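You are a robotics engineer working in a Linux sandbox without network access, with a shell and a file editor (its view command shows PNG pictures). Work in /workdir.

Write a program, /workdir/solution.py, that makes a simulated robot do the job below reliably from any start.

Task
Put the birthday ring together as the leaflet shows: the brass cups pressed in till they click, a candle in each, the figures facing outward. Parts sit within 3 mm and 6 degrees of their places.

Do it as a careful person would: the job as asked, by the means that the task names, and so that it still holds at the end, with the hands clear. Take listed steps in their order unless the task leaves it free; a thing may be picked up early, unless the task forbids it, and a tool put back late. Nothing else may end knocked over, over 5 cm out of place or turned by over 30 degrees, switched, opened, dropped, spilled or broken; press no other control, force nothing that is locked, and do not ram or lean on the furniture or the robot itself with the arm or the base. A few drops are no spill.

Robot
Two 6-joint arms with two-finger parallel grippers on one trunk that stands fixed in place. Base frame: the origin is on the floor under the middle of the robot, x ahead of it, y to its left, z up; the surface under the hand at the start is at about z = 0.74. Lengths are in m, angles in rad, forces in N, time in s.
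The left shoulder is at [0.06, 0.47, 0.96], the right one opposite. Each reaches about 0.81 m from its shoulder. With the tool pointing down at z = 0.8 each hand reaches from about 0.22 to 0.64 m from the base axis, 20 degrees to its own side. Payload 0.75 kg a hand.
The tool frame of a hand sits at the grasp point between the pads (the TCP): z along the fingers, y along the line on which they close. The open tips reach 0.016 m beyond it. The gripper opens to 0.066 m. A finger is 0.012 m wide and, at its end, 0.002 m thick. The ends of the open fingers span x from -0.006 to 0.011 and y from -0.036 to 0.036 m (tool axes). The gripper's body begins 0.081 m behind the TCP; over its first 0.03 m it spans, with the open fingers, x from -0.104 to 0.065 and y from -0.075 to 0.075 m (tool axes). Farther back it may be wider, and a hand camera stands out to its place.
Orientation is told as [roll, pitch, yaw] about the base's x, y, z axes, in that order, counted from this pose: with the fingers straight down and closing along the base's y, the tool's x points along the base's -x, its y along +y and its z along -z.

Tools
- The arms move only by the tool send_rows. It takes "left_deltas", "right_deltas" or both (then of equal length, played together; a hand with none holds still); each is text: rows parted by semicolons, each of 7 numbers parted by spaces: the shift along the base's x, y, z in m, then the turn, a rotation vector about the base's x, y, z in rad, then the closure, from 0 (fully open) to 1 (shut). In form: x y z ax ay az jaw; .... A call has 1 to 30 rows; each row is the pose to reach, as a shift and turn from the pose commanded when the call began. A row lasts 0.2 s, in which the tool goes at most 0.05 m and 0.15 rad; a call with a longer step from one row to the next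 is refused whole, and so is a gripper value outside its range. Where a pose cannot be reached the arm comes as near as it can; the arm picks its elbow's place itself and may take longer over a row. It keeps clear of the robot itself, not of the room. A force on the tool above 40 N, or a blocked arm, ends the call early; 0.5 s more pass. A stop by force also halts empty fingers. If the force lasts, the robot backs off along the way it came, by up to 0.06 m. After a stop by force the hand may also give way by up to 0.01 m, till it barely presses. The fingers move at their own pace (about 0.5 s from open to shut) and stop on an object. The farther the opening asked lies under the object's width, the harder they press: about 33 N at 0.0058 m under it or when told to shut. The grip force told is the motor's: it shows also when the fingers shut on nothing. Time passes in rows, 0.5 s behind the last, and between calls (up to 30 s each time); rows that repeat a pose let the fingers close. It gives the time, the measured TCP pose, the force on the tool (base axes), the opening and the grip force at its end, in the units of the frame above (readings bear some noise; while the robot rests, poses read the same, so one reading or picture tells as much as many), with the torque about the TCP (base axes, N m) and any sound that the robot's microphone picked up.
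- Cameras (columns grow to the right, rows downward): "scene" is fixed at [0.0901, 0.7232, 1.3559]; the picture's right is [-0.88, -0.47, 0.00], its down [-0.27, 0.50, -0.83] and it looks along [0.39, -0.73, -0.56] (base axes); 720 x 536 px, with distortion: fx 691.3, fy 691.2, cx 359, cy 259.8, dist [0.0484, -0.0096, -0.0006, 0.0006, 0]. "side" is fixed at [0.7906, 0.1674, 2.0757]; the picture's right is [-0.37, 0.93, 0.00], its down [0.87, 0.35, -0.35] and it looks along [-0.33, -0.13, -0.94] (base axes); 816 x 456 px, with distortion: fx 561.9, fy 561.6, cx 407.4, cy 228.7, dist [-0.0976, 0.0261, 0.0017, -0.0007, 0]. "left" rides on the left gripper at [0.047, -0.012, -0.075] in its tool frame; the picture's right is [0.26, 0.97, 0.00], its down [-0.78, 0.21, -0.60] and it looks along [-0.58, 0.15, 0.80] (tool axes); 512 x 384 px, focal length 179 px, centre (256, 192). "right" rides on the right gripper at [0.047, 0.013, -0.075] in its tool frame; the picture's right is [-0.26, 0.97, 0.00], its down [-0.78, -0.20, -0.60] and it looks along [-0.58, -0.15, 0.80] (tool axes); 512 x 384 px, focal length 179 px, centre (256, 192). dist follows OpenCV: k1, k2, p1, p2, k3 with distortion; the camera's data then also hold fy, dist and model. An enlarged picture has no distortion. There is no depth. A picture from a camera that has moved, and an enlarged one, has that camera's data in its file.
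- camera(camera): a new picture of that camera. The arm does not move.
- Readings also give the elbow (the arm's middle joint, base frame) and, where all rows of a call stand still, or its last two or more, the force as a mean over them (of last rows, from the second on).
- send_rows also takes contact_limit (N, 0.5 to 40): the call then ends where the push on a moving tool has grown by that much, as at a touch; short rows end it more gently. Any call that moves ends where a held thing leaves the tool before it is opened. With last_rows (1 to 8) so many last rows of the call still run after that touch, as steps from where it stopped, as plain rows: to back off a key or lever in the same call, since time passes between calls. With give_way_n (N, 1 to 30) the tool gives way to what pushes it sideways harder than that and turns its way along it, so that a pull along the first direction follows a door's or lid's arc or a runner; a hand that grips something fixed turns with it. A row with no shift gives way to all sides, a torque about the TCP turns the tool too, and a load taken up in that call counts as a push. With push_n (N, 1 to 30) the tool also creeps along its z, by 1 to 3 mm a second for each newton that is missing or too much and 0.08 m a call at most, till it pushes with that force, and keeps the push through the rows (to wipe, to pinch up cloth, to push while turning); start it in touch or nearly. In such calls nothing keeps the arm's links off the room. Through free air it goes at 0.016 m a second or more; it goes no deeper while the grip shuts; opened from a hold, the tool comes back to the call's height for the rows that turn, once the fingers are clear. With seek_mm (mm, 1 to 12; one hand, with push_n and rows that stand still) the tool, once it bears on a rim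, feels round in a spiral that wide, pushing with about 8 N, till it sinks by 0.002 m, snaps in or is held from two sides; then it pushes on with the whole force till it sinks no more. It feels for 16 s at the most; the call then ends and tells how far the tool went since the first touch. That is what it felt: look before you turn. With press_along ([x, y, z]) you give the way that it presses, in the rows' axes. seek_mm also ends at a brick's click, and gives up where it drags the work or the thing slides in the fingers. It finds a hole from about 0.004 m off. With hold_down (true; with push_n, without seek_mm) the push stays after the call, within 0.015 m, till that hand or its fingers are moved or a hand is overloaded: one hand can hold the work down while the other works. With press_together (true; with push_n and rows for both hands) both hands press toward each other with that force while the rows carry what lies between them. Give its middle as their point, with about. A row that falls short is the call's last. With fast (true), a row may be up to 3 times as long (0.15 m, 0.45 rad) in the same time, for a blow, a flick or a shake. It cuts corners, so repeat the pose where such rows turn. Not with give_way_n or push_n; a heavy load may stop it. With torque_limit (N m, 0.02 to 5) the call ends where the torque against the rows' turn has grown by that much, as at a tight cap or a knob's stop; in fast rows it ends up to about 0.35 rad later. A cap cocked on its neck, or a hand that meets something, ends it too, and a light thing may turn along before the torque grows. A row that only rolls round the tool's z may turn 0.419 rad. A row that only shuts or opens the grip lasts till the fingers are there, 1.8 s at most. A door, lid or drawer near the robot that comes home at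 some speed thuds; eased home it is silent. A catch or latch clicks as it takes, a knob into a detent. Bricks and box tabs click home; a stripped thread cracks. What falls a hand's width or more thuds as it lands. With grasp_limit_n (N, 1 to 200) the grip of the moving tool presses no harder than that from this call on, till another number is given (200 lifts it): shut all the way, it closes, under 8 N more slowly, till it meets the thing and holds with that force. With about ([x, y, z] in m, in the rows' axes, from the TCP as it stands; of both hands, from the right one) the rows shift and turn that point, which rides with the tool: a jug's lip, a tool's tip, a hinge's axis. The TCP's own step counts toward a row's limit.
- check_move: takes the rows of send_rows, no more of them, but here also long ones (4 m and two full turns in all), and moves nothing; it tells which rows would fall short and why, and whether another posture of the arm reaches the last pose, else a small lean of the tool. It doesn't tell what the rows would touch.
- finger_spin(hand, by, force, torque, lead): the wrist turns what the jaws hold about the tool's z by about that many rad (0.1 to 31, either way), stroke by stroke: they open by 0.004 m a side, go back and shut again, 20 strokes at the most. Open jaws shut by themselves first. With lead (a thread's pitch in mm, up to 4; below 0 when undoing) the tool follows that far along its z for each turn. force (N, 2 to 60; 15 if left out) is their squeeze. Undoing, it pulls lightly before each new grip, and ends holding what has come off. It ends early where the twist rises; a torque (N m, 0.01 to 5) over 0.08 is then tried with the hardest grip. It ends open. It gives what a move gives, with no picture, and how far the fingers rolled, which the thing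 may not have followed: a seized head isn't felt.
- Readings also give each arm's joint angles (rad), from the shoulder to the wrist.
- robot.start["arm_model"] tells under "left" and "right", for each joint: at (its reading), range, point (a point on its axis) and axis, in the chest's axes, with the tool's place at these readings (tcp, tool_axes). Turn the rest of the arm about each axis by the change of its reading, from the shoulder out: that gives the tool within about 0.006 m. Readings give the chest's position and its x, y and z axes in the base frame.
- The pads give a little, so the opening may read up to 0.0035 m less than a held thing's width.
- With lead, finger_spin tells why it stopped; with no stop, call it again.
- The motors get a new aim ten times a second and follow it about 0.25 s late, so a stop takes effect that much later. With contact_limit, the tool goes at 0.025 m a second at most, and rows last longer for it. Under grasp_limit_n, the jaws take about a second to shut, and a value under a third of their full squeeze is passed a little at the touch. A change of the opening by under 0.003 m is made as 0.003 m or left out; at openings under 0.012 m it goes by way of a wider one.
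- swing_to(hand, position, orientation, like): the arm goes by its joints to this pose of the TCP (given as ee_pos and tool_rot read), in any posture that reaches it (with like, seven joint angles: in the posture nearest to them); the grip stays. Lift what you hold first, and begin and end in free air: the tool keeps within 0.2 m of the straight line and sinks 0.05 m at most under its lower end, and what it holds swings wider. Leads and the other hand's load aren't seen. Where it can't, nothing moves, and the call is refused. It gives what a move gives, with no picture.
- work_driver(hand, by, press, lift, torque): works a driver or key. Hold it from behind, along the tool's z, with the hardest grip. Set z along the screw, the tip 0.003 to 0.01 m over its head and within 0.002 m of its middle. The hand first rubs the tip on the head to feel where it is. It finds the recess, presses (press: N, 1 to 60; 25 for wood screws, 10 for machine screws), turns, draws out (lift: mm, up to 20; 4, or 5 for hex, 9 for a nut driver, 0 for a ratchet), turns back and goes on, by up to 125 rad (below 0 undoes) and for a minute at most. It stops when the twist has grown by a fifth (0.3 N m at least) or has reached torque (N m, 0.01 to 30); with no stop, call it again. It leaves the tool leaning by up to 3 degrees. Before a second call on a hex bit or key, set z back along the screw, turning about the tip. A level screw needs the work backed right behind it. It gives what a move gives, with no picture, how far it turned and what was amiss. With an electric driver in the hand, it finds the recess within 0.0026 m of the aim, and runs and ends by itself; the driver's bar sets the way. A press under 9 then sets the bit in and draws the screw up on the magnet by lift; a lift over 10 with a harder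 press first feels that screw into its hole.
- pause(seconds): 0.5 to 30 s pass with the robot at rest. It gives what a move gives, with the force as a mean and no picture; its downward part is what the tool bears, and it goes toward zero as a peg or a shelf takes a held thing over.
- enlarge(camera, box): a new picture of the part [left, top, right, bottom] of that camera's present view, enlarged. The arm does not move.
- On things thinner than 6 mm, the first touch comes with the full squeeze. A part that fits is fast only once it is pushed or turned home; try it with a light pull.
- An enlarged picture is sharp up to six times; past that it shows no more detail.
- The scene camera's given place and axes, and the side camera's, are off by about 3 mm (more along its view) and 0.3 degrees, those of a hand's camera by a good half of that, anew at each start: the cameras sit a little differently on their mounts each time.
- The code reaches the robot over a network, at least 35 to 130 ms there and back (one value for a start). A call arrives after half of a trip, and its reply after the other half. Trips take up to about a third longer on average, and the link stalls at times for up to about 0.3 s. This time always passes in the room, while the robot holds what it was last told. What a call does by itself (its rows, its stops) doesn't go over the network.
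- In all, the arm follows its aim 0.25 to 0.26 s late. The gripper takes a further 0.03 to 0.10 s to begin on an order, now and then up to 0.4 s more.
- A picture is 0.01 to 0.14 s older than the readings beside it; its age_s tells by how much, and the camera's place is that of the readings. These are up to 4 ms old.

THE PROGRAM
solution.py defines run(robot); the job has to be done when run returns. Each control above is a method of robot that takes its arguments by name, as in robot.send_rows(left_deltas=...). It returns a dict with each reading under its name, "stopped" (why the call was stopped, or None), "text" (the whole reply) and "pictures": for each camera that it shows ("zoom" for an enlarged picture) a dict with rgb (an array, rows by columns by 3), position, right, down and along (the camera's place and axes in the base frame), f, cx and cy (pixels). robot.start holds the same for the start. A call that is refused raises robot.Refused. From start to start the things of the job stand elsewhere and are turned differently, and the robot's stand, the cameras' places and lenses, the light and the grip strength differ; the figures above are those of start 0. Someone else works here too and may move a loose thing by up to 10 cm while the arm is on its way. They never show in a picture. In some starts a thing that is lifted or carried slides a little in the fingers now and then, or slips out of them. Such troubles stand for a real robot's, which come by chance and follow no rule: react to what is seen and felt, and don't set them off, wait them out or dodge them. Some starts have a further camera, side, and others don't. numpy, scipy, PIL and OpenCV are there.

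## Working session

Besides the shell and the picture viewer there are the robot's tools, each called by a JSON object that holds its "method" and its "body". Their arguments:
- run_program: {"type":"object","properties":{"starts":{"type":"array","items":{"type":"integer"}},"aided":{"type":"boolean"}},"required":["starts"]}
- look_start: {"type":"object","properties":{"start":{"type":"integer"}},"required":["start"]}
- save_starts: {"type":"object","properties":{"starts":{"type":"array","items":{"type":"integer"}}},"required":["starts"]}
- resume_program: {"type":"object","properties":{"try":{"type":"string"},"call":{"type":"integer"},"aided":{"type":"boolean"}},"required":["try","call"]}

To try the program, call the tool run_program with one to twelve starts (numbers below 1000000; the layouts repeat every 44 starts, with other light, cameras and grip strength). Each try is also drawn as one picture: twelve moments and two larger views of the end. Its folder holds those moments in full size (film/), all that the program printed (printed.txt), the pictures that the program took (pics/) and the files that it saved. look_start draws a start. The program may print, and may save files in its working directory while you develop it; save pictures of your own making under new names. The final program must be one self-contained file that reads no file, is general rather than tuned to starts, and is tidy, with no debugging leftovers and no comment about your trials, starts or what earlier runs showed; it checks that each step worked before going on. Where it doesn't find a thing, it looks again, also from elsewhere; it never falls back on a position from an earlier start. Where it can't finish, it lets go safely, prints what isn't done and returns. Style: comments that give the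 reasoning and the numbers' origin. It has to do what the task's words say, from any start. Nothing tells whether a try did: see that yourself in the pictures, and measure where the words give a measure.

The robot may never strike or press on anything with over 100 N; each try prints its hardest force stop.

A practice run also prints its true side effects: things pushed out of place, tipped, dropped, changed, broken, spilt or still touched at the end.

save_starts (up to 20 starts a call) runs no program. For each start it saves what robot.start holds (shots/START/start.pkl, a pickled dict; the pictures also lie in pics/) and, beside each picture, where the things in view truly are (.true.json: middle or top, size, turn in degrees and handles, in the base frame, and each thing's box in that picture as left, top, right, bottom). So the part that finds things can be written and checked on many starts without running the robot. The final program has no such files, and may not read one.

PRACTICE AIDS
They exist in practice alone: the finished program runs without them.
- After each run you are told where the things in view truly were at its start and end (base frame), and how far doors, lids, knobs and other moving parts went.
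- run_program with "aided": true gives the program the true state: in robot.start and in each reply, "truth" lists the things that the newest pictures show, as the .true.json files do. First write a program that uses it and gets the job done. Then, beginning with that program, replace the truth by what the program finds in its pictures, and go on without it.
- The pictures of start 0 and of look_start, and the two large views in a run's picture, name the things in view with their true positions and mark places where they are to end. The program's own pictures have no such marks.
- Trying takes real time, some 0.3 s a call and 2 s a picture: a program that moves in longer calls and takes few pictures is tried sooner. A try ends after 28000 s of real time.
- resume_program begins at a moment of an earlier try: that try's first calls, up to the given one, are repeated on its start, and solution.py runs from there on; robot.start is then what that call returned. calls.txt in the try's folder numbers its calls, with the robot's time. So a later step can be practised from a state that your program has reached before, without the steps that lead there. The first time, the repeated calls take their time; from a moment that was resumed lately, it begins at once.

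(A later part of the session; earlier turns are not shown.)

```bash
cd /workdir && cat src/g_room.py src/h_world.py
```

```text
from f_table import *


# ---------------------------------------------------------------- room for the hands

MARGINS = np.array([1.5, 3, 5, 8, 12, 18]) * MM
DECK = (0.177, 0.835)              # front edge and top of the slab on which the arms stand
# The gripper's body as boxes in the right tool's frame (mm), measured in pictures of it: the
# fingers' rail, the camera, the second camera's case and the wrist.
BODY = [((-28, 28), (-75, 75), (-106, -81)), ((20, 65), (2, 24), (-88, -64)),
        ((-110, -25), (-22, 22), (-142, -95)), ((-30, 30), (-25, 25), (-200, -106))]


def spaced(low, high, step=8.0):
    return np.linspace(low, high, int(np.ceil((high - low) / step)) + 1)


def box_points(*spans):
    """Points on the faces of a box, closer together than a candle is thick."""
    points = np.stack(np.meshgrid(*(spaced(*span) for span in spans)), -1).reshape(-1, 3)
    return points[((points == points.min(0)) | (points == points.max(0))).any(1)]


BODY_POINTS = np.vstack([box_points(*box) for box in BODY]) * MM


def finger_points(width):
    points = []
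    for z in spaced(FINGER[0, 0], FINGER[-1, 0], 5.5):
        x0, x1, y0, y1 = (np.interp(z, FINGER[:, 0], column) for column in FINGER.T[1:])
        points.append(box_points((x0, x1), (y0, y1), (z, z)) * MM + [0, width / 2, 0])
    return np.vstack(points + [p * [1, -1, 1] for p in points])


def hand_points(arm, width):
    return np.vstack([finger_points(width), BODY_POINTS * [1, arm.side, 1]])


def part_points(kind):
    return np.vstack([corners(kind)[::2], CORES[kind]])


class Room:
    """Heights of all that stands on the table, one map for each margin by which it is grown.

    Everything counts as solid down to the table, so a pose that is clear can be reached from above.
    """

    ORIGIN, SHAPE, PIXEL = np.array([0.0, -0.75]), (640, 1000), 1.5 * MM

    def __init__(self, cylinders, base=None):
        self.maps = np.zeros((len(MARGINS), *self.SHAPE), np.float32)
        cylinders = cylinders[np.argsort(cylinders[:, 3])]
        centres = np.rint((cylinders[:, :2] - self.ORIGIN) / self.PIXEL * 8).astype(int).tolist()
        for heights, margin in zip(self.maps, MARGINS):
            for (row, column), (_, _, radius, top) in zip(centres, cylinders):
                cv2.circle(heights, (column, row), int((radius + margin) / self.PIXEL * 8),
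                           top + margin, -1, shift=3)
        if base is not None:
            np.maximum(self.maps, base.maps, out=self.maps)

    def clearance(self, points):
        """The widest margin that a set of points keeps, for each of several sets; 0 if none."""
        cells = np.rint((points[..., :2] - self.ORIGIN) / self.PIXEL).astype(int)
        rows, cols = np.moveaxis(np.clip(cells, 0, np.array(self.SHAPE) - 1), -1, 0)
        clear = [(points[..., 2] > heights[rows, cols]).all(-1) for heights in self.maps]
        return np.r_[0, MARGINS][np.sum(clear, 0)]


def fixed_room(table):
    """The room that the racks, other people's things, the leaflet and the robot's deck leave."""
    cylinders = [table.columns]
    if table.leaflet is not None:
        u, v = np.meshgrid(spaced(-LEAFLET_SIZE[0] / 2, LEAFLET_SIZE[0] / 2, 4 * MM),
                           spaced(0, LEAFLET_SIZE[1], 8 * MM))
        face = apply(table.leaflet, np.c_[u.ravel(), v.ravel(), np.zeros(u.size)])
        cylinders.append(np.insert(face, 2, 3 * MM, axis=1))
    room = Room(np.vstack(cylinders))
    for heights, margin in zip(room.maps, MARGINS):
        rows = int((DECK[0] + margin) / Room.PIXEL) + 1
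        heights[:rows] = np.maximum(heights[:rows], DECK[1] + margin)
    return room


# ---------------------------------------------------------------- grips

PINCH = np.array([2.5, 0.0, 8.0]) * MM     # where the pads press, in the tool frame


class Grip:
    """A way to hold a part: the tool's pose in the part's frame, with the width that it pinches."""

    def __init__(self, point, yaw, lean, width, cost=0.0, back=0.0):
        R = rot_z(yaw) @ rot_y(lean * DEG) @ DOWN
        self.T = pose(R, np.asarray(point) * MM - R @ PINCH - R[:, 2] * back * MM)
        self.width, self.lean = width * MM, lean
        self.opening = self.width + 14 * MM
        # A leaning hand hides more of the work, and its errors grow.
        self.cost = cost + (lean / 20) ** 2


def grips_of(kind):
    """Grips lean only about the line on which the fingers close, so the pads stay flat on the part."""
    leans = (0, 8, -8, 16, -16, 24, -24, 32, -32, 40, -40)
    if kind in QUARTERS:
        return [Grip((82 * np.sin(at * DEG), 82 * np.cos(at * DEG) - 82, 11.5), yaw - at * DEG, lean, 44,
                     (at / 25) ** 2)
                for at in (0, 14, -14, 28, -28) for yaw in (0, np.pi) for lean in leans + (48, -48)]
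    # The steep grips take a part that lies on its side, and set it on its foot.
    steep = (45, -45, 54, -54)
    if kind == "cup":
        return ([Grip((0, 0, 24), 0, lean, 25) for lean in leans]
                + [Grip((0, 0, 23), 0, lean, 25) for lean in steep + (90, -90, 135, -135)])
    if kind == "candle":
        return ([Grip((0, 0, 55), 0, lean, 12) for lean in leans]
                + [Grip((0, 0, 50), 0, lean, 12, back=6) for lean in steep + (90, -90)])
    yaws = (0, np.pi) if kind == "five" else (0,)
    height, widest, across = {"five": (48, 36, 25), "flower": (42, 35.6, 39), "heart": (36, 37.5, 42)}[kind]
    return ([Grip((0, 0, height), yaw, lean, 12) for yaw in yaws for lean in leans]
            + [Grip((0, 0, widest), yaw + np.pi / 2, lean, across, 3, back=5)
               for yaw in yaws for lean in steep + (90, -90, 0, 20, -20, 35, -35)])


GRIPS = {kind: grips_of(kind) for kind in COUNTS}


def twins(kind, T):
    """The poses in which a part looks as it does at T."""
    if kind in QUARTERS or kind == "five":
        return T[None]
    # Round parts are counted from a level y axis, along which fingers can close on a lying one.
    first = np.arctan2(-T[2, 1], -T[2, 0]) if kind not in FIGURES and abs(T[2, 2]) < 0.9 else 0.0
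    angles = first + np.arange(0, 360, 180 if kind in FIGURES else 15) * DEG
    return np.array([T @ pose(rot_z(angle)) for angle in angles])


def grip_costs(arm, kind, T, room):
    """For each grip of a part at T, what it costs this arm (inf: impossible) and the part's pose."""
    poses = twins(kind, T)
    costs, chosen = np.full(len(GRIPS[kind]), np.inf), [T] * len(GRIPS[kind])
    shapes = {}
    for i, grip in enumerate(GRIPS[kind]):
        tools = poses @ grip.T
        raised = tools + pose(None, UP * 0.05) - np.eye(4)
        index = np.flatnonzero((np.abs(tools[:, 2, 1]) < 0.1) & (tools[:, 2, 2] < -np.cos(56 * DEG)))
        index = index[arm.reaches(tools[index], 0.04) & arm.reaches(raised[index])]
        if len(index) == 0:
            continue
        if grip.opening not in shapes:
            shapes[grip.opening] = hand_points(arm, grip.opening)
        points = apply(tools[index], shapes[grip.opening])
        clearance = room.clearance(points) * (points[:, -len(BODY_POINTS):, 2].min(1) > TABLE + 6 * MM)
        q = arm.joints(tools[index])
        # Clearance counts most; then a well bent elbow, and joints far from their ends.
        cost = ((9 * MM / np.maximum(clearance, 1e-6)) ** 2 + (np.maximum(1.05 - q[:, 2], 0) / 0.2) ** 2
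                + 0.5 * q[:, 3] ** 2 + 0.3 * (q[:, 5] / 2) ** 2)
        if clearance.max() > 0:
            costs[i], chosen[i] = cost.min(), poses[index[cost.argmin()]]
    return costs, chosen
from g_room import *


# ---------------------------------------------------------------- what the robot knows

# Where the right hand looks in a survey (the left one mirrors it): the point on the table, and the
# tool's yaw, lean and direction of lean in degrees. The postures differ in every joint, which the
# calibration needs, and they show each part of the table from several sides.
SURVEY = [(0.27, -0.22, 0, 0, 0), (0.45, -0.30, -90, 0, 0), (0.47, -0.20, 20, 10, 30),
          (0.66, -0.32, 0, 25, 0), (0.48, -0.14, 90, 10, 0), (0.50, 0.14, 150, 35, 60),
          (0.30, 0.10, 30, 25, 80), (0.42, 0.02, -60, 20, 70), (0.74, -0.05, 10, 50, 20)]
PARK = (0.29, -0.45, 1.08)         # in front of the arm's own shoulder, over everything
# How far the calibrated camera may still lie from its true pose.
CAMERA_SPREAD = spread([1.5 * MM, 1.5 * MM, 2 * MM], 0.3 * DEG)


class Thing:
    """One of the ring's parts. Seated, it is in its place in the ring."""

    def __init__(self, kind, T):
        self.kind, self.T, self.seated = kind, T, False

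    def body(self, shift=3 * MM, yaw=5 * DEG):
        if not self.seated or self.kind in QUARTERS:
            return resting_body(self.kind, self.T, shift, yaw)
        sunk = 22 * MM if self.kind == "candle" else 10.5 * MM
        return Body(self.kind, self.T, spread(shift, [2 * DEG, 2 * DEG, yaw]), sunk)


class World:
    """The arms and what they have seen, with moves that keep clear of all of it."""

    def __init__(self, robot):
        self.arms = [Arm(robot, name) for name in ("right", "left")]
        self.things, self.working = [], None
        self.table = self.fixed = None

    def of_kind(self, *kinds):
        return [thing for thing in self.things if thing.kind in kinds]

    def known(self, *without):
        return [(thing.kind, thing.T) for thing in self.things if thing not in without]

    def room(self, *without):
        return Room(np.vstack([columns(*part) for part in self.known(*without)]), self.fixed)

    def parking(self, arm):
        return pose(DOWN, np.array(PARK) * [1, arm.side, 1])

    def tour(self):
        """Pictures of the whole table, taken with both hands from 0.29 m above it."""
        views = []
        for arm in self.arms:
            for x, y, yaw, lean, toward in SURVEY:
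                R = tool_axes(yaw * DEG * arm.side, lean * DEG, toward * DEG * arm.side)
                place = np.array([x, y * arm.side, TABLE]) + R[:, 2] * 0.29 / R[2, 2] - R[:, 0] * 0.025
                arm.follow(evenly(arm.q, arm.joints(pose(R, place))))
                views.append(arm.wide_view())
            arm.follow(evenly(arm.q, arm.joints(self.parking(arm))))
        return views

    def survey(self):
        for arm in self.arms:
            arm.swing(arm.joints(self.parking(arm)))
        views = self.tour()
        self.things = [Thing(part.kind, part.T) for part in calibrate(self.arms, views)]
        for kind in FIGURES + ("cup", "candle"):
            found = find(views, kind, known=self.known())
            self.things += [Thing(kind, body.T) for body in found[:COUNTS[kind]]]
        self.table = Table(views, self.known())
        self.fixed = fixed_room(self.table)

    def use(self, arm):
        """Only one arm is over the table at a time."""
        if self.working not in (None, arm):
            self.travel(self.working, self.parking(self.working))
        self.working = arm

    def travel(self, arm, goal, held=None, grip=None):
        """Up, across and down to a pose, as low as leaves room: what slips out should not fall far."""
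        room, start = self.room(held), arm.T
        points = hand_points(arm, max(arm.width, OPEN * (1 - arm.jaw)))
        if held is not None:
            points = np.vstack([points, apply(grip, part_points(held.kind))])
        for rise in (0, 0.01, 0.02, 0.035, 0.05, 0.07, 0.09, 0.12, 0.16, 0.22):
            level = min(start[2, 3], goal[2, 3]) + rise
            first, last = (shifted(T, UP * max(level - T[2, 3], 0)) for T in (start, goal))
            up, down = arm.line(start, first), arm.line(goal, last)[::-1] + [arm.joints(goal)]
            across = evenly(up[-1], down[0])
            checked = np.linspace(up[-1], down[0], 3 * len(across) + 1)
            swept = apply(np.array([arm.tool(q) for q in checked]), points)
            if swept[..., 2].min() > TABLE + 10 * MM and room.clearance(swept).min() >= 12 * MM:
                break
        path = up * int(level > start[2, 3]) + across + down[1:] * int(level > goal[2, 3])
        if not arm.follow(path):
            raise Trouble(f"the {arm.name} arm was stopped on its way")

    def measure(self, views, things, slack=4 * MM, held=None):
        """Fit things to pictures from one place. The poses returned are those at which the arm,
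        going by its own calibration, will meet them; its errors so drop out of the next move."""
        arm = views[0].arm
        bodies = [thing.body(slack) for thing in things]
        others = self.known(*things, held and held[0]) + ([(held[0].kind, arm.T @ held[1])] if held else [])
        reach = slack * max(view.f / view.depth(things[0].T[:3, 3]) for view in views)
        fit(views, bodies, CAMERA_SPREAD, others, [r for r in (reach, reach / 2, reach / 4) if r > 4] + [4, 3])
        own = arm.tool(views[0].q) @ inverse(views[0].tool)
        for view in views:
            view.place()
        return bodies, [own @ body.T for body in bodies]

    def measure_held(self, views, thing, grip, slack=2 * MM, sunk=-1.0):
        """Fit a held part; between the pads it can slide and swivel, but hardly move across them."""
        tool = views[0].tool
        axes = tool[:3, :3]
        prior = spread([slack, 0.4 * MM, slack / 2], [0.7 * DEG, slack / 0.04, 0.7 * DEG], axes)
        # The prior is meant for the pinch, and is carried over to the part's origin.
        lever = np.eye(6)
        lever[:3, 3:] = cross(np.eye(3), apply(tool, PINCH) - (tool @ grip)[:3, 3]).T
        body = Body(thing.kind, tool @ grip, lever.T @ prior @ lever, sunk)
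        reach = 1.5 * slack * max(view.f for view in views) / 0.1
        fit(views, [body], None, (), [r for r in (reach, reach / 2, reach / 4) if r > 4] + [4, 3])
        return body, inverse(tool) @ body.T
```

```bash
cd /workdir && cat src/i_plan.py tools/exp.py solution.py; cat tools/dbg.py tools/mont.py tools/truth.py
```

```text
from h_world import *


# ---------------------------------------------------------------- planning

# What the leaflet shows in each quarter's two holes: first the one near its knob.
LEAFLET = {"blue": ("cup", "flower"), "green": ("cup", "cup"), "yellow": ("five", "cup"),
           "red": ("cup", "heart")}
MOVE_COST = 6.0                    # of one more pick and place, on the scale of the grips' costs


def quarter_places(ring):
    return [ring @ pose(rot_z(i * np.pi / 2)) @ pose(None, (0, RING_RADIUS, 0)) for i in range(4)]


def seat_in(hole, kind):
    """The pose of a cup or figure in a quarter's hole; a figure's front faces outward."""
    return pose(rot_z(np.pi + (22.5 if hole else -22.5) * DEG), HOLES[hole] - UP * PEG_LENGTH[kind])


def gap_between(a, b):
    """The least distance between two sets of upright cylinders, or between each of several a and b."""
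    gaps = norm(a[..., :, None, :2] - b[:, :2]) - a[..., :, None, 2] - b[:, 2]
    return gaps.min((-1, -2), initial=1.0)


class Stand:
    """A pose at which a part rests, with what each grip costs each arm there."""

    def __init__(self, world, kind, T, room, extra=0.0):
        self.kind, self.T = kind, T
        costs, self.poses = zip(*(grip_costs(arm, kind, T, room) for arm in world.arms))
        self.costs = np.array(costs) + np.array([grip.cost for grip in GRIPS[kind]]) / 2 + extra

    def to(self, other):
        return (self.costs + other.costs).min()


class Move:
    """The best single pick and place between two stands."""

    def __init__(self, world, start, end, final):
        i, j = np.unravel_index((start.costs + end.costs).argmin(), start.costs.shape)
        self.arm, self.grip, self.final = world.arms[i], GRIPS[start.kind][j], final
        self.start, self.end = start.poses[i][j], end.poses[i][j]


def spare_places(world, thing, keep_out):
    """Poses on bare table, well apart from all else, at which a part can be put down for a while."""
    kind = thing.kind
    rests = resting_poses(kind)
    rests = rests[:1] if thing.T[2, 2] > 0.9 else [T for T in rests if T[2, 2] > -0.9]
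    others = np.vstack([columns(*part) for part in world.known(thing)] + [keep_out])
    cells = world.table.cells[::5, ::5].reshape(-1, 2)
    reach = np.array([norm(cells - arm.shoulder[:2]) for arm in world.arms])
    keep = (reach.min(0) < 0.6) & (world.table.room_at(cells) > 25 * MM) & (cells[:, 0] > DECK[0] + 0.05)
    cells, reach = cells[keep], reach[:, keep]
    places = []
    for rest in rests:
        is_round = kind in ("cup", "candle") and rest[2, 2] > 0.9
        if kind == "candle" and is_round:
            continue               # a candle is too slender to be left standing on the table
        for yaw in [0] if is_round else np.arange(0, 360, 45) * DEG:
            T = pose(rot_z(yaw)) @ rest
            shape = columns(kind, T)[::3 if kind in QUARTERS or T[2, 2] < 0.9 else 1]
            shapes = shape + np.pad(cells, ((0, 0), (0, 2)))[:, None]
            gap = np.minimum(gap_between(shapes, others),
                             (world.table.room_at(shapes[..., :2]) - shape[:, 2]).min(1))
            # Room to work in counts most, then being near the part and in reach of both arms.
            cost = ((0.025 / np.maximum(gap, 1e-6)) ** 2 + 2 * norm(cells - thing.T[:2, 3])
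                    + 10 * np.maximum(reach - 0.54, 0).sum(0))
            cost[gap < 12 * MM] = np.inf
            for _ in range(10 if is_round else 3):
                if np.isfinite(cost.min(initial=np.inf)):
                    best = cells[cost.argmin()]
                    places.append(shifted(T, np.r_[best, 0]))
                    cost[norm(cells - best) < 0.07] = np.inf
    return places


def plan_move(world, thing, goal, keep_out, aside=False):
    """The first move on the cheapest way to the goal, or None. If aside, it is to a spare place."""
    room = world.room(thing)
    start, end = (Stand(world, thing.kind, T, room) for T in (thing.T, goal))
    direct = np.inf if aside else start.to(end)
    if direct < 2 * MOVE_COST:
        return Move(world, start, end, True)
    stands = [Stand(world, thing.kind, T, room) for T in spare_places(world, thing, keep_out)]
    # A part set aside has only to be out of the way, so a goal that is blocked now does not count.
    left = np.array([min(stand.to(end), 50 if aside else np.inf) for stand in stands])
    between = np.array([[a.to(b) for b in stands] for a in stands]) + MOVE_COST
    for _ in range(2 if stands else 0):
        left = np.minimum(left, (between + left).min(1))
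    total = np.array([start.to(stand) for stand in stands]) + MOVE_COST + left
    if total.min(initial=np.inf) < direct:
        return Move(world, start, stands[total.argmin()], False)
    return Move(world, start, end, True) if np.isfinite(direct) else None


def in_the_way(world, ring):
    """The loose parts that lie where the ring, or a quarter that comes before them, is to go."""
    places = [columns(kind, T)[::2] for kind, T in zip(QUARTERS, quarter_places(ring))]
    blocking = []
    for thing in world.things:
        shape = columns(thing.kind, thing.T)
        if thing.kind in QUARTERS:
            gaps = [gap_between(shape[::2], place) for place in places[:QUARTERS.index(thing.kind)]]
        else:
            gaps = norm(shape[:, :2] - ring[:2, 3]) - shape[:, 2] - 104 * MM
        if not thing.seated and min(gaps, default=1.0) < 12 * MM:
            blocking.append(thing)
    return blocking


def plan_ring(world):
    """Where to build the ring: on bare table, in easy reach, with few parts to clear away first."""
    cells = world.table.cells[::4, ::4].reshape(-1, 2)
    cells = cells[(world.table.room_at(cells) > 0.118) & (cells[:, 0] > DECK[0] + 0.13)]
    # Cups, candles and figures are set best with the hand upright, which it is to 0.55 m out.
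    far = np.array([norm(cells - arm.shoulder[:2]) + RING_RADIUS for arm in world.arms])
    candles = np.mean([thing.T[:3, 3] for thing in world.of_kind("candle")], 0)
    nearer = np.argmin([norm(candles - arm.shoulder) for arm in world.arms])
    effort = (np.maximum(far[nearer] - 0.55, 0) / 0.03) ** 2 + (np.maximum(far[1 - nearer] - 0.62, 0) / 0.04) ** 2
    rough = []
    for i in np.argsort(effort)[:120]:
        for yaw in np.arange(0, 360, 30) * DEG:
            ring = flat(*cells[i], yaw)
            rough.append((effort[i] + MOVE_COST * len(in_the_way(world, ring)), ring))
    rough.sort(key=lambda item: item[0])
    chosen = []
    for cost, ring in rough:
        if len(chosen) < 24 and all(norm(difference(ring, other) * [30, 30, 0, 0, 0, 2]) > 1 for _, other in chosen):
            chosen.append((cost, ring))
    starts = {thing: Stand(world, thing.kind, thing.T, world.room(thing))
              for thing in world.of_kind(*QUARTERS, *FIGURES)}

    def exact(cost, ring):
        places = dict(zip(QUARTERS, quarter_places(ring)))
        for thing, start in starts.items():
            goal = places.get(thing.kind)
            for kind, held in LEAFLET.items():
                if thing.kind in held:
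                    goal = places[kind] @ seat_in(held.index(thing.kind), thing.kind)
            end = Stand(world, thing.kind, goal, world.fixed)
            cost += min(start.to(end), min(start.costs.min(), 20) + end.costs.min() + 1.5 * MOVE_COST)
        return cost

    return min(chosen, key=lambda item: exact(*item))[1] if chosen else None
# dev harness
import sys,pickle,os; sys.path[:0]=['/workdir/src','/workdir/tools']
from i_plan import *
from dbg import overlay
np.set_printoptions(precision=1,suppress=True,linewidth=200)
F=open('log.txt','a')
def log(*a): print(*a,file=F,flush=True)
N=[0]
def shot(view,items,tag=''):
    N[0]+=1; cv2.imwrite(f'o{N[0]:03d}{tag}.jpg',overlay(view,items)[...,::-1])
def save(w,name='world.pkl',**more):
    r=w.arms[0].robot; fx=w.fixed; w.fixed=None
    for a in w.arms: a.robot=None; a.reply=None
    pickle.dump((w,more),open(name,'wb')); w.fixed=fx
    for a in w.arms: a.robot=r
def restore(robot,path):
    w,more=pickle.load(open(path,'rb')); w.fixed=fixed_room(w.table)
    for a in w.arms: a.robot=robot; a.read(robot.start)
    return w,more
def mm(v): return np.array(v)*1000
def top_of(kind,T): return apply(T,corners(kind))[:,2].max()
def choose(w,thing,goal,arms=None,only=lambda g:True):
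    room=w.room(thing); best=None
    for a in arms or w.arms:
        c0,p0=grip_costs(a,thing.kind,thing.T,room); c1,p1=grip_costs(a,thing.kind,goal,room)
        c=c0+c1+[g.cost if only(g) else np.inf for g in GRIPS[thing.kind]]; i=c.argmin()
        if best is None or c[i]<best[0]: best=(c[i],a,GRIPS[thing.kind][i],p0[i],p1[i])
    log('choose',thing.kind,round(best[0],1),best[1].name,best[2].lean); return best[1:]
def region(kind,T): return apply(T,corners(kind))
def pick(w,a,thing,g,P):
    w.use(a); thing.T=P; tool=P@g.T; a.jaw=1-g.opening/OPEN
    lift=top_of(thing.kind,P)+15*MM-apply(tool,[0.0025,0,0.016])[2]
    w.travel(a,shifted(tool,UP*lift))
    v=a.close_view(region(thing.kind,P)); (b,),(L,)=w.measure([v],[thing],5*MM); shot(v,[(thing.kind,L)],'pick')
    log(' seen',round(b.score,2),b.matched,mm(difference(L,P)))
    thing.T=b.T; tool=L@g.T; a.glide(tool); log(' at',mm(difference(a.T,tool)))
    held=inverse(a.T)@L; a.set_jaw(0); log(' shut',mm(a.width),a.reply[a.name+'_finger_force'],mm(difference(a.T,tool)))
    n=inverse(g.T); pin=apply(inverse(n),PINCH); d=apply(held,pin)-PINCH; d[1]=0; held=shifted(n,d)
    a.glide(shifted(a.T,UP*0.03))
    v=a.close_view(region(thing.kind,a.T@held)); b,h2=w.measure_held([v],thing,held); shot(v,[b],'held')
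    log(' held',round(b.score,2),b.matched,mm(difference(h2,held)),'w',mm(a.width))
    return h2
def state(a,tag,ref):
    r=a.reply; log('  ',tag,mm(difference(a.T,ref)),'aim',mm(difference(a.tool(a.aim),ref)[:3]),'F',a.force,'w',mm(a.width),r['stopped'],{k:r[k] for k in r if 'sound' in k or 'heard' in k})
class Spy:
    """logs unusual reply lines"""
    USUAL=('time','left_','right_','chest','stops so far','right joints allow','left joints allow')
    def __init__(s,r): s.r=r; s.n=0
    def __getattr__(s,k):
        f=getattr(s.r,k)
        if not callable(f) or k=='Refused': return f
        def g(**kw):
            r=f(**kw); s.n+=1
            if k not in('camera','enlarge'):
                for l in r['text'].split('\n'):
                    if not l.startswith(s.USUAL): log('    >>',s.n,k,l[:300])
            return r
        return g
DATA=[]
_play=Arm.play
def play(self,aims,**o):
    r=_play(self,aims,**o)
    if r: DATA.append((self.name,self.q.copy(),self.aim.copy(),self.force.copy(),np.array(self.reply[self.name+'_ft_torque'])))
    return r
Arm.play=play
KNOB=np.array([82*np.sin(np.pi/4)+9*np.cos(np.pi/4),82*np.cos(np.pi/4)-82-9*np.sin(np.pi/4),0])*MM
SOCK=apply(NEXT_QUARTER,KNOB)
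def put_down(w,a,t,g,held,G):
    w.travel(a,shifted(G,UP*0.012)@inverse(held),t,held); ref=G@inverse(held)
    a.glide(shifted(ref,-UP*0.001),0.006); state(a,'down',ref); a.set_jaw(g.opening); state(a,'open',ref)
    t.T=flat(*(a.T@held)[:2,3],yaw_of(a.T@held)); a.glide(shifted(a.T,UP*(top_of(t.kind,G)-TABLE+0.015)))
    v=a.close_view(region(t.kind,t.T)); (b,),(L,)=w.measure([v],[t]); log(' put',round(b.score,2),mm(difference(L,G))); t.T=b.T
def joint_box(T,p): return apply(T,p+np.array([[-.03,-.03,0],[.03,.03,0],[.03,-.03,.018],[-.03,.03,.018]]))
import sys; sys.path[:0]=['/workdir/tools']
from exp import *
def run(robot):
    w,_=restore(robot,'/workdir/runs/015_start0/world.pkl'); a=w.arms[0]
    T=pose(tool_axes(.5),(.35,-.08,.83)); a.follow(evenly(a.q,a.joints(shifted(T,UP*.02)))); a.glide(T,.006); q0=a.q; a0=a.aim
    E=np.eye(6)
    def ramp(j,st,n,f):
        out=[]
        for i in range(n): f(a.aim+E[j]*st); out.append(a.q-q0)
        log('joint',j,st,'aim',mm(a.aim-a0)); log(mm(out).T.round(0).astype(int))
    plain=lambda q:a.play([q]); wig=lambda q:a.play([q+E[5]*.03,q]); sw=lambda q:a.swing(q)
    ramp(5,.002,24,plain); ramp(0,.0015,14,plain); ramp(0,.0015,14,wig); ramp(0,.0015,14,sw); ramp(4,.002,20,plain); ramp(4,.002,14,wig)
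import sys; sys.path[:0]=['/workdir/src','/workdir/tools']
from c_vision import *
import pickle,glob,time,json
from mont import mont
np.set_printoptions(precision=2,suppress=True,linewidth=200)
def overlay(view,items,scale=1):
    im=cv2.resize(view.raw,None,fx=scale,fy=scale,interpolation=cv2.INTER_CUBIC) if scale!=1 else view.raw.copy()
    for it in items:
        b=it if isinstance(it,Body) else Body(it[0],it[1],None)
        for pts,n,c in outline_points(view,b,view.hidden,0*view.hidden,4.0/scale):
            for u in (view.project(pts)+0.5)*scale-0.5: cv2.circle(im,(int(round(u[0])),int(round(u[1]))),0 if scale==1 else 1,(0,255,255) if c!='blue' else (255,255,0),-1)
    return im
def truth_bodies(truth):
    out=[];qi=0
    for t in truth:
        n=t['name'];c=t['centre'];T=flat(c[0],c[1],t['yaw']*DEG)
        if 'quarter' in n: out.append((QUARTERS[qi],T@pose(None,(0,0.0088,0)))); qi+=1
        elif 'cup' in n: out.append(('cup',T))
        elif 'candle' in n: out.append(('candle',shifted(T,UP*0.005)))
        else: out.append((n.split()[0],T))
    return out
import sys
from PIL import Image, ImageDraw
def mont(files,out,cols=2,w=720,labels=None):
    ims=[Image.open(f).convert('RGB') if isinstance(f,str) else (f if isinstance(f,Image.Image) else Image.fromarray(f)) for f in files]
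    ims=[im.resize((w,int(im.size[1]*w/im.size[0])),Image.LANCZOS) if im.size[0]!=w else im.copy() for im in ims]
    h=max(im.size[1] for im in ims)
    rows=(len(ims)+cols-1)//cols
    W=Image.new('RGB',(cols*w,rows*h))
    for k,im in enumerate(ims):
        t=labels[k] if labels else (files[k].split('/')[-1] if isinstance(files[k],str) else str(k))
        ImageDraw.Draw(im).text((4,4),t,fill=(255,0,255))
        W.paste(im,((k%cols)*w,(k//cols)*h))
    W.save(out)
if __name__=='__main__':
    mont(sys.argv[4:],sys.argv[1],int(sys.argv[2]),int(sys.argv[3]))
import json,glob
def things(s):
    out=[]
    for f in sorted(glob.glob(f'/workdir/shots/{s}/pics/*.true.json')):
        for t in json.load(open(f))['things']:
            if not any(u['name']==t['name'] and u['centre']==t['centre'] for u in out): out.append(t)
    return out
```

View /workdir/start0/pics/000_scene.png

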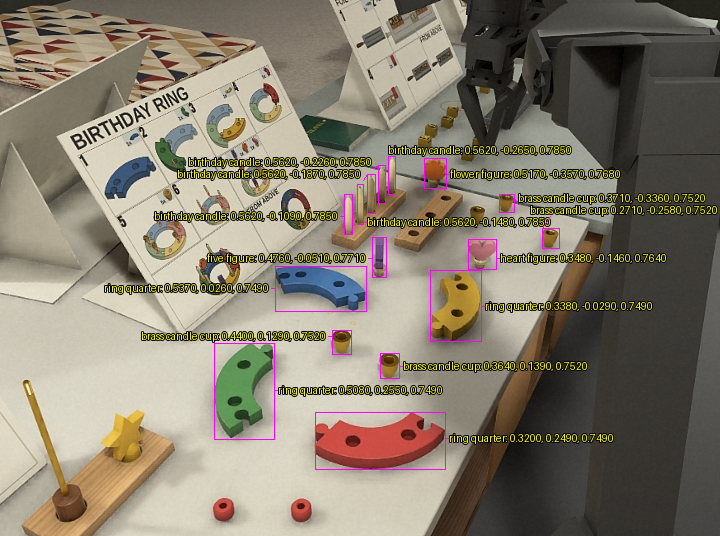

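```bash
cd /workdir && ls runs | tail -20; ls runs/018_start0 runs/019_start0 runs/017_start0 | head -120
```

```text
012_start7
013_start10
014_start0
014_start1
014_start10
014_start18
014_start24
014_start29
014_start37
014_start41
014_start7
014_start8
015_start0
015_start29
016_start0
017_start0
018_start0
019_start0
020_start0
021_start0
runs/017_start0:
calls.txt
film
film.png
log.txt
o001pick.jpg
o002held.jpg
o003over.jpg
o004over.jpg
o005tips.jpg
o006tips.jpg
o007end.jpg
pics
printed.txt
solution.py
w1.pkl
w2.pkl

runs/018_start0:
calls.txt
data.pkl
film
film.png
log.txt
o001pick.jpg
o002held.jpg
o003pick.jpg
o004held.jpg
o005pick.jpg
o006held.jpg
o007over.jpg
o008end.jpg
o009pick.jpg
o010held.jpg
o011over.jpg
o012end.jpg
o013pick.jpg
o014held.jpg
o015over.jpg
o016over.jpg
o017end.jpg
pics
printed.txt
q1.pkl
q2.pkl
q3.pkl
solution.py
world.pkl

runs/019_start0:
calls.txt
film
film.png
log.txt
printed.txt
r.pkl
solution.py
```

```bash
cd /workdir && cat runs/018_start0/solution.py; cat runs/018_start0/log.txt | head -80; echo ------; cat runs/017_start0/solution.py; cat runs/017_start0/log.txt | head -60
```

```text
import sys; sys.path[:0]=['/workdir/tools']
from exp import *
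def run(robot):
    robot=Spy(robot); w,_=restore(robot,'/workdir/runs/015_start0/world.pkl')
    ring=flat(.356,-.004,np.pi); P=quarter_places(ring); Q=w.things[:4]
    keep=np.vstack([columns(k,T) for k,T in zip(QUARTERS,P[:2])])
    m=plan_move(w,Q[2],P[2],keep,True); log('aside',m.arm.name,m.grip.lean,mm(m.end[:2,3]))
    held=pick(w,m.arm,Q[2],m.grip,m.start); put_down(w,m.arm,Q[2],m.grip,held,m.end)
    for i,t in enumerate(Q):
        goal=P[0] if i==0 else Q[i-1].T@NEXT_QUARTER
        m=plan_move(w,t,goal,keep); a,g=m.arm,m.grip; log(t.kind,a.name,g.lean,m.final,mm(g.T[:2,3]))
        held=pick(w,a,t,g,m.start)
        if i==0: put_down(w,a,t,g,held,m.end); continue
        w.travel(a,shifted(goal,UP*0.03)@inverse(held),t,held)
        olds=[Q[i-1]]+[Q[0]]*(i==3)
        for k in range(2):
            V=[a.close_view(joint_box(a.T@held,p)) for p in [KNOB]+[SOCK]*(i==3)]
            b,h2=w.measure_held(V,t,held); log(' held',round(b.score,2),b.matched,mm(difference(h2,held))); held=h2
            bs,Ls=w.measure(V,olds,3*MM,(t,held)); log(' old',[(round(x.score,2),x.matched) for x in bs],mm(difference(Ls[0],olds[0].T)))
            if k==1:
                for v in V: shot(v,[b]+[(o.kind,L) for o,L in zip(olds,Ls)],'over')
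            G=Ls[0]@NEXT_QUARTER
            if i==3:
                s0,s1=apply(Ls[0],SOCK),apply(Ls[1],KNOB); k0,k1=apply(G,KNOB),apply(G,SOCK)
                log('  span',mm(norm(s1-s0)-norm(k1-k0)),mm(s1-k1))
                G=pose(aligning(unit(k1-k0),unit(s1-s0))@G[:3,:3]); G[:3,3]=(s0+s1)/2-G[:3,:3]@(KNOB+SOCK)/2
            ref=G@inverse(held)
            if k==0: a.glide(shifted(ref,UP*0.024),0.006); state(a,'moved',ref)
        save(w,f'q{i}.pkl',held=held,ref=ref,G=G,n=robot.n,arm=a.name); log('  call',robot.n)
        for z in (0.020,0.016,0.012,0.006,-0.001):
            a.glide(shifted(ref,UP*z),0.004); state(a,f'z{z}',ref); log('      knob',mm(apply(a.T@held,KNOB)-apply(G,KNOB)))
        a.set_jaw(g.opening); state(a,'open',ref); t.T=Q[i-1].T@NEXT_QUARTER; a.glide(shifted(a.T,UP*0.035))
        v=a.close_view(joint_box(t.T,KNOB),0.03); bs,Ls=w.measure([v],[t,Q[i-1]]); shot(v,[(x.kind,L) for x,L in zip(bs,Ls)],'end')
        log(' end',[round(x.score,2) for x in bs],mm(difference(Ls[0],Ls[1]@NEXT_QUARTER))); t.T,Q[i-1].T=bs[0].T,bs[1].T
    save(w); pickle.dump(DATA,open('data.pkl','wb'))
aside right 0 [320.  20.]
 seen 0.95 301 [ 0.  -0.5  0.1 -3.8 -0.5 -2.7]
 at [-1.3 -0.9 -0.2 -3.6  2.3  5.6]
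 shut 45.0 33.0 [-0.7 -1.2 -1.  -5.7  0.4  0.5]
 held 0.89 272 [-0.5  0.  -0.4 -4.  -9.3 11.4] w 45.0
   down [ 0.   0.8  0.3 -1.5  2.6 -5.3] aim [2.3 6.5 5.5] F [-13.3 -22.6   6.3] w 44.8 None {}
   open [ 1.   2.4  0.   6.1 -6.  -4.8] aim [2.3 6.5 5.5] F [-4.5 -8.1  4.7] w 58.0 None {}
 put 0.96 [  1.2   1.2  -0.    1.1   3.3 -11.4]
blue left -24 True [ 39.4 -10.1]
 seen 0.94 269 [-1.3  0.9 -0.4  0.   0.8 -1.7]
 at [-2.9  0.2 -1.8  2.6  6.6 -1.1]
 shut 44.8 33.2 [-1.4 -1.  -1.5 -4.2  0.8  4.1]
 held 0.94 230 [ -0.2   0.4   0.9  -6.7  -9.6 -12. ] w 44.8
   down [ 1.5 -0.  -1.9 -0.4 -1.7  2.2] aim [ 6.2 -5.7  7. ] F [-9.4 22.2  5.9] w 44.8 None {}
   open [ 2.5 -0.6 -1.8 -3.6 -3.3  5.4] aim [ 6.2 -5.7  7. ] F [-7.3 17.7  5.8] w 58.0 None {}
 put 0.93 [ 1.4 -0.2 -0.9  1.2  0.9 10.3]
green left -8 True [-18.5  -2.1]
 seen 1.0 299 [-1.3  1.3  0.5  1.3  0.8 -1.9]
 at [ 0.  -1.5 -0.9 -2.4 -1.9  1.3]
 shut 44.8 32.5 [-0.3 -1.7 -1.8 -3.6 -0.2 -4.1]
 held 0.99 267 [ 0.2  0.6 -0.3  2.9  6.9 -0.8] w 44.8
 held 0.89 67 [ 0.3  0.2  0.1 -3.4 -4.2 -4.5]
 old [(0.0, 0)] [-0. -0. -0. -0. -0. -0.]
   moved [ 1.4 -0.7 23.9 -3.2 -4.2 -0. ] aim [ 3.7 -6.3 32.9] F [-19.7  22.3   1.5] w 44.8 None {}
 held 0.92 70 [-0.1 -0.   0.1 -2.1 -1.2 -0.1]
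 old [(0.0, 0)] [-0. -0. -0.  0.  0.  0.]
  call 36
   z0.02 [-0.6  0.9 17.8  7.9  2.  -7.5] aim [-0.7 -2.  23.3] F [ 5.5 -5.9  3.9] w 44.8 None {}
      knob [-1.2  1.3 17.2]
   z0.016 [-0.8  0.7 15.5  4.   0.2 -0.6] aim [-0.4 -2.5 20. ] F [-0.4  1.9  6.3] w 44.8 None {}
      knob [-0.8  0.8 15.2]
   z0.012 [ 1.  -1.7 13.7 -2.9 -1.2  1.4] aim [ 3.1 -6.8 21.6] F [-19.1  23.9   4.9] w 44.8 None {}
      knob [ 1.1 -1.8 13.9]
   z0.006 [-0.3 -0.7  7.3 -3.4  0.9  0.7] aim [ 0.1 -3.2 10.8] F [ 5.  -5.1  4.9] w 44.8 None {}
      knob [-0.3 -0.8  7.6]
   z-0.001 [-0.2  0.1  1.3  0.1 -1.3 -3.1] aim [ 1.1 -2.1  3.2] F [-0.3  0.9  6.1] w 44.8 None {}
      knob [-0.4  0.2  1.3]
   open [-0.1  1.5 -1.7  7.3 -1.9 -3.8] aim [ 1.1 -2.1  3.2] F [-7.  10.1  4.4] w 57.8 None {}
 end [0.97, 1.0] [ 0.7  0.8 -0.  -0.1 -0.1  8. ]
yellow left -8 True [-18.5  -2.1]
 seen 1.0 309 [-1.2  0.3 -0.3  0.3  0.1  1.8]
 at [ 1.   0.4  0.5 -4.2 -0.6 -1.1]
 shut 44.8 33.1 [ 1.5  0.7 -0.  -4.2 -0.6 -0.1]
 held 1.0 270 [-0.   0.5 -0.3  2.8  2.7  4.1] w 44.8
 held 1.0 76 [ 0.1  0.1  0.3 -3.7 -2.8 -1.7]
 old [(0.0, 0)] [ 0. -0. -0. -0. -0.  0.]
   moved [ 0.7  0.2 24.1 -1.7 -3.  -1.2] aim [ 2.  -0.5 25.7] F [ 3.1 -4.8  5.7] w 44.8 None {}
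 held 1.0 75 [-0.2 -0.   0.2 -2.1 -2.5 -0.3]
 old [(0.0, 0)] [ 0. -0. -0.  0. -0.  0.]
  call 55
   z0.02 [-1.6  0.7 18.6  4.5  7.1  2.2] aim [ 1.  -1.8 22. ] F [-5.   5.6  5.4] w 44.8 None {}
      knob [-1.7  0.9 17.9]
   z0.016 [ 0.1 -0.7 16.6 -1.  -1.   1.1] aim [ 2.1 -2.1 18.8] F [-0.1  1.2  4.6] w 44.8 None {}
      knob [ 0.2 -0.6 16.7]
   z0.012 [  1.2  -2.3  15.3 -11.   -7.1   4.4] aim [ 1.4 -1.4 14. ] F [ 1.4 -1.4  7.2] w 44.8 None {}
      knob [ 1.4 -2.2 16.2]
   z0.006 [-0.9  0.5  3.1  5.2  2.6  1.5] aim [ 0.8 -0.8  7. ] F [-5.7  6.9  3.5] w 44.8 None {}
      knob [-0.9  0.7  2.8]
   z-0.001 [-0.   1.1 -0.1  3.5  1.4 -0.9] aim [ 2.2 -0.3  0.9] F [-3.1  4.1  8.8] w 44.8 None {}
      knob [-0.1  1.1 -0.4]
   open [ 0.3  1.6 -1.7  3.1  3.5 -1. ] aim [ 2.2 -0.3  0.9] F [-2.   1.2  5.9] w 58.0 None {}
 end [0.99, 1.0] [-0.9 -0.5  0.   0.1  0.3 21.3]
red left 0 True [-2.5  0. ]
 seen 0.95 300 [-1.2  0.8  0.3  1.3 -1.   0.2]
 at [ 2.2 -2.4  2.3 -8.5 -7.9 -0. ]
 shut 44.8 32.9 [ 1.4 -2.7  0.9 -6.9 -6.7 -2.1]
 held 0.98 296 [ 0.8 -0.4 -1.   9.9 -3.2 -0.4] w 44.8
 held 0.94 296 [-0.   0.  -0.2  2.6  5.2 -0.1]
 old [(0.99, 85), (0.97, 73)] [ 0.1 -0.  -0.1  1.1  0.9  1.8]
  span -0.6792648656013672 [-2.8  1.  -0. ]
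   moved [ 1.2 -0.3 22.3  3.6 -2.2 -2.6] aim [ 2.9 -7.5 45.2] F [  9.8 -21.2  -5.3] w 44.8 None {}
 held 0.91 280 [ 0.1 -0.1 -0.1  2.8  0.9 -1.2]
 old [(1.0, 65), (0.98, 48)] [-0.1  0.  -0.1 -0.5 -0.2  4.4]
  span -1.6406378275046485 [-3.1  2.   0. ]
  call 76
   z0.02 [ 1.  -1.3 21.4  1.3  0.1 -2. ] aim [ 2.3 -7.6 41.7] F [  9.4 -18.9  -4.2] w 44.8 None {}
      knob [ 1.2 -1.4 21.4]
   z0.016 [-0.1  0.2 15.5 -2.  -1.4 -2.5] aim [-0.5 -1.2 17.1] F [ 2.  -5.5  5.3] w 44.8 None {}
      knob [ 0.1  0.1 15.4]
   z0.012 [ 0.4 -1.  11.4 -0.  -1.6 -0.5] aim [ 2.  -6.8 17.8] F [-9.3 21.5  2.4] w 44.8 None {}
------
import sys; sys.path[:0]=['/workdir/tools']
from exp import *
def run(robot):
    robot=Spy(robot); w,_=restore(robot,'/workdir/runs/015_start0/world.pkl'); a=w.arms[0]
    Q=w.of_kind('yellow')[0]; cup=min(w.of_kind('cup'),key=lambda t:norm(t.T[:2,3]-[.371,-.336]))
    seat=pose(None,HOLES[1]-UP*0.010)
    a,g,P,G=choose(w,cup,Q.T@seat,[a]); held=pick(w,a,cup,g,P)
    w.travel(a,shifted(G,UP*0.022)@inverse(held),cup,held)
    for i in range(2):
        v=a.close_view(np.vstack([region('cup',a.T@held),apply(G,[0,0,0.01])]),0.025)
        b,h2=w.measure_held([v],cup,held); log(' held',round(b.score,2),mm(difference(h2,held))); held=h2
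        (q,),(L,)=w.measure([v],[Q],4*MM,(cup,held)); shot(v,[b,('yellow',L)],'over'); log(' Q',round(q.score,2),q.matched,mm(difference(L,Q.T)))
        G=pose(G[:3,:3],(L@seat)[:3,3]); ref=G@inverse(held); state(a,'look',ref)
        a.glide(shifted(ref,UP*(0.014 if i==0 else 0.005))); state(a,'moved',ref)
    save(w,'w1.pkl',held=held,ref=ref)
    for i in range(2):
        T=shifted(a.tool(a.aim),-UP*0.003); ok=a.play([a.joints(T)]); state(a,'push',ref)
        if 'click' in a.reply['text'] or not ok: log(a.reply['text'],list(a.reply)); break
    a.glide(a.T); a.set_jaw(g.opening); state(a,'open',ref); a.glide(shifted(ref,UP*0.02)); a.set_jaw(0.017)
    top=shifted(ref,UP*0.009); a.glide(shifted(top,UP*.003)); state(a,'over',top)
    v=a.close_view(region('cup',G),0.02); shot(v,[],'tips')
    for i in range(14):
        T=shifted(a.tool(a.aim),-UP*0.003); ok=a.play([a.joints(T)]); state(a,'push',top)
        if 'click' in a.reply['text'] or not ok: break
    v=a.close_view(region('cup',G),0.02); shot(v,[],'tips')
    a.glide(shifted(top,UP*0.02)); a.set_jaw(0.04)
    cup.T=Q.T@seat; cup.seated=True
    v=a.close_view(region('cup',cup.T),0.03); bs,Ls=w.measure([v],[cup,Q]); shot(v,[('cup',Ls[0]),('yellow',Ls[1])],'end'); log([b.score for b in bs],mm(difference(Ls[0],Ls[1]@seat)))
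    save(w,'w2.pkl')
choose cup 3.5 right 0
 seen 0.75 101 [-1.5 -1.6 -1.9 -0.2  0.4 -7. ]
 at [ 0.6  0.9  1.1  2.2  1.3 -2.5]
 shut 23.8 32.7 [ 0.7  0.4  0.3  2.8  0.3 -6.3]
 held 0.72 80 [ -0.5  -0.7  -0.4   4.1 -38.1  -1. ] w 23.8
 held 0.91 [ 0.7  0.  -0.6  0.2 15.3  0.1]
 Q 0.91 165 [-1.2 -0.5  0.5  0.4  0.6 -4.5]
   look [ -2.1   2.6  19.7 -12.3  13.3  -0.8] aim [-0.2  1.8 21.8] F [2.6 3.  4.8] w 23.8 None {}
   moved [-1.   1.2 11.9 -2.7  3.5  0.7] aim [ 4.7  3.1 30.3] F [11.7 16.1 -3. ] w 23.8 None {}
 held 0.91 [ 0.1  0.1 -0.3  0.5 -0.9  0.1]
 Q 0.9 151 [-0.9 -0.4  0.5  1.3 -0.2 -4.1]
   look [-1.5  1.  12.3 -2.4  2.5  0.6] aim [ 4.2  2.9 30.7] F [11.7 16.1 -3. ] w 23.8 None {}
   moved [ 0.2 -0.5  2.8 -5.5 -0.3  2.5] aim [ 2.1 -1.7  4.9] F [2.6 4.7 5.1] w 23.8 None {}
   push [ 0.7 -0.7 -0.1 -3.9 -1.3  3.2] aim [ 2.1 -1.7  1.9] F [3.5 6.  8.3] w 23.8 None {}
   push [ 0.7 -0.5 -0.3 -2.5 -1.2  3.2] aim [ 2.1 -1.7 -1.1] F [ 3.9  6.4 12.1] w 23.8 None {}
   open [ 0.4 -1.7 -4.4 -2.1 -3.4  4.5] aim [ 2.1 -1.7 -1.1] F [0.2 1.2 4.7] w 38.699999999999996 None {}
   over [-1.5 -1.9  3.3  1.2  3.7 -2.7] aim [-0.6  0.3  3.6] F [3.1 2.5 5.5] w 16.7 None {}
   push [-1.5 -2.2  0.3  1.3  4.  -2.1] aim [-0.6  0.3  0.6] F [3.3 4.9 6.4] w 16.7 None {}
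   push [-1.8 -2.  -2.8 -0.5  3.4 -1.7] aim [-0.6  0.3 -2.4] F [-0.1 -0.4  9.1] w 16.7 None {}
   push [-1.7 -2.  -2.9  0.3  1.4 -0.4] aim [-0.6  0.3 -5.4] F [-1.8 -5.  12.9] w 16.7 None {}
   push [-1.6 -1.9 -3.   0.2  1.4 -0.4] aim [-0.6  0.3 -8.4] F [-3.1 -5.5 16.2] w 16.7 None {}
   push [-1.  -1.1 -3.   4.  -1.9  0.1] aim [ -0.6   0.3 -11.4] F [-4.1 -7.9 18.1] w 16.7 None {}
   push [-0.8 -0.7 -3.1  7.  -4.6  0.5] aim [ -0.6   0.3 -14.4] F [-5.6 -8.6 22.6] w 16.7 None {}
   push [-0.2  0.3 -3.   9.8 -5.9  0.6] aim [ -0.6   0.3 -17.4] F [-13.1 -18.5  24. ] w 16.7 None {}
   push [ 0.3  1.1 -3.1 15.  -9.1  1.1] aim [ -0.6   0.3 -20.4] F [-7.  -9.9 26.9] w 16.7 None {}
    >> 28 send_rows heard: snap
   push [  0.6   2.2  -3.9  19.4 -11.7   1.7] aim [ -0.6   0.3 -23.4] F [ -7.4 -11.5  29.6] w 16.7 None {'heard': 'snap'}
   push [  1.1   3.1  -4.   23.1 -13.7   1. ] aim [ -0.6   0.3 -26.4] F [ -8.4 -11.4  32.5] w 16.9 None {}
   push [  1.3   3.3  -4.1  23.1 -13.7   0.9] aim [ -0.6   0.3 -29.4] F [-10.8 -15.7  35.1] w 16.9 None {}
   push [  1.9   3.2  -3.6  24.5 -16.4   2.2] aim [ -0.6   0.3 -32.4] F [-0.6  0.   3.8] w 16.7 None {}
   push [  2.6   4.   -3.6  28.5 -22.5   2.9] aim [ -0.6   0.3 -35.4] F [-0.8 -2.4  7.1] w 16.7 None {}
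   push [  2.9   4.4  -3.6  30.  -23.9   2.1] aim [ -0.6   0.3 -38.4] F [-0.5 -2.6  8.9] w 16.7 None {}
[0.27058823529411763, 0.14919354838709678] [ -0.5   0.2   0.5   0.3   0.7 -24.9]
```

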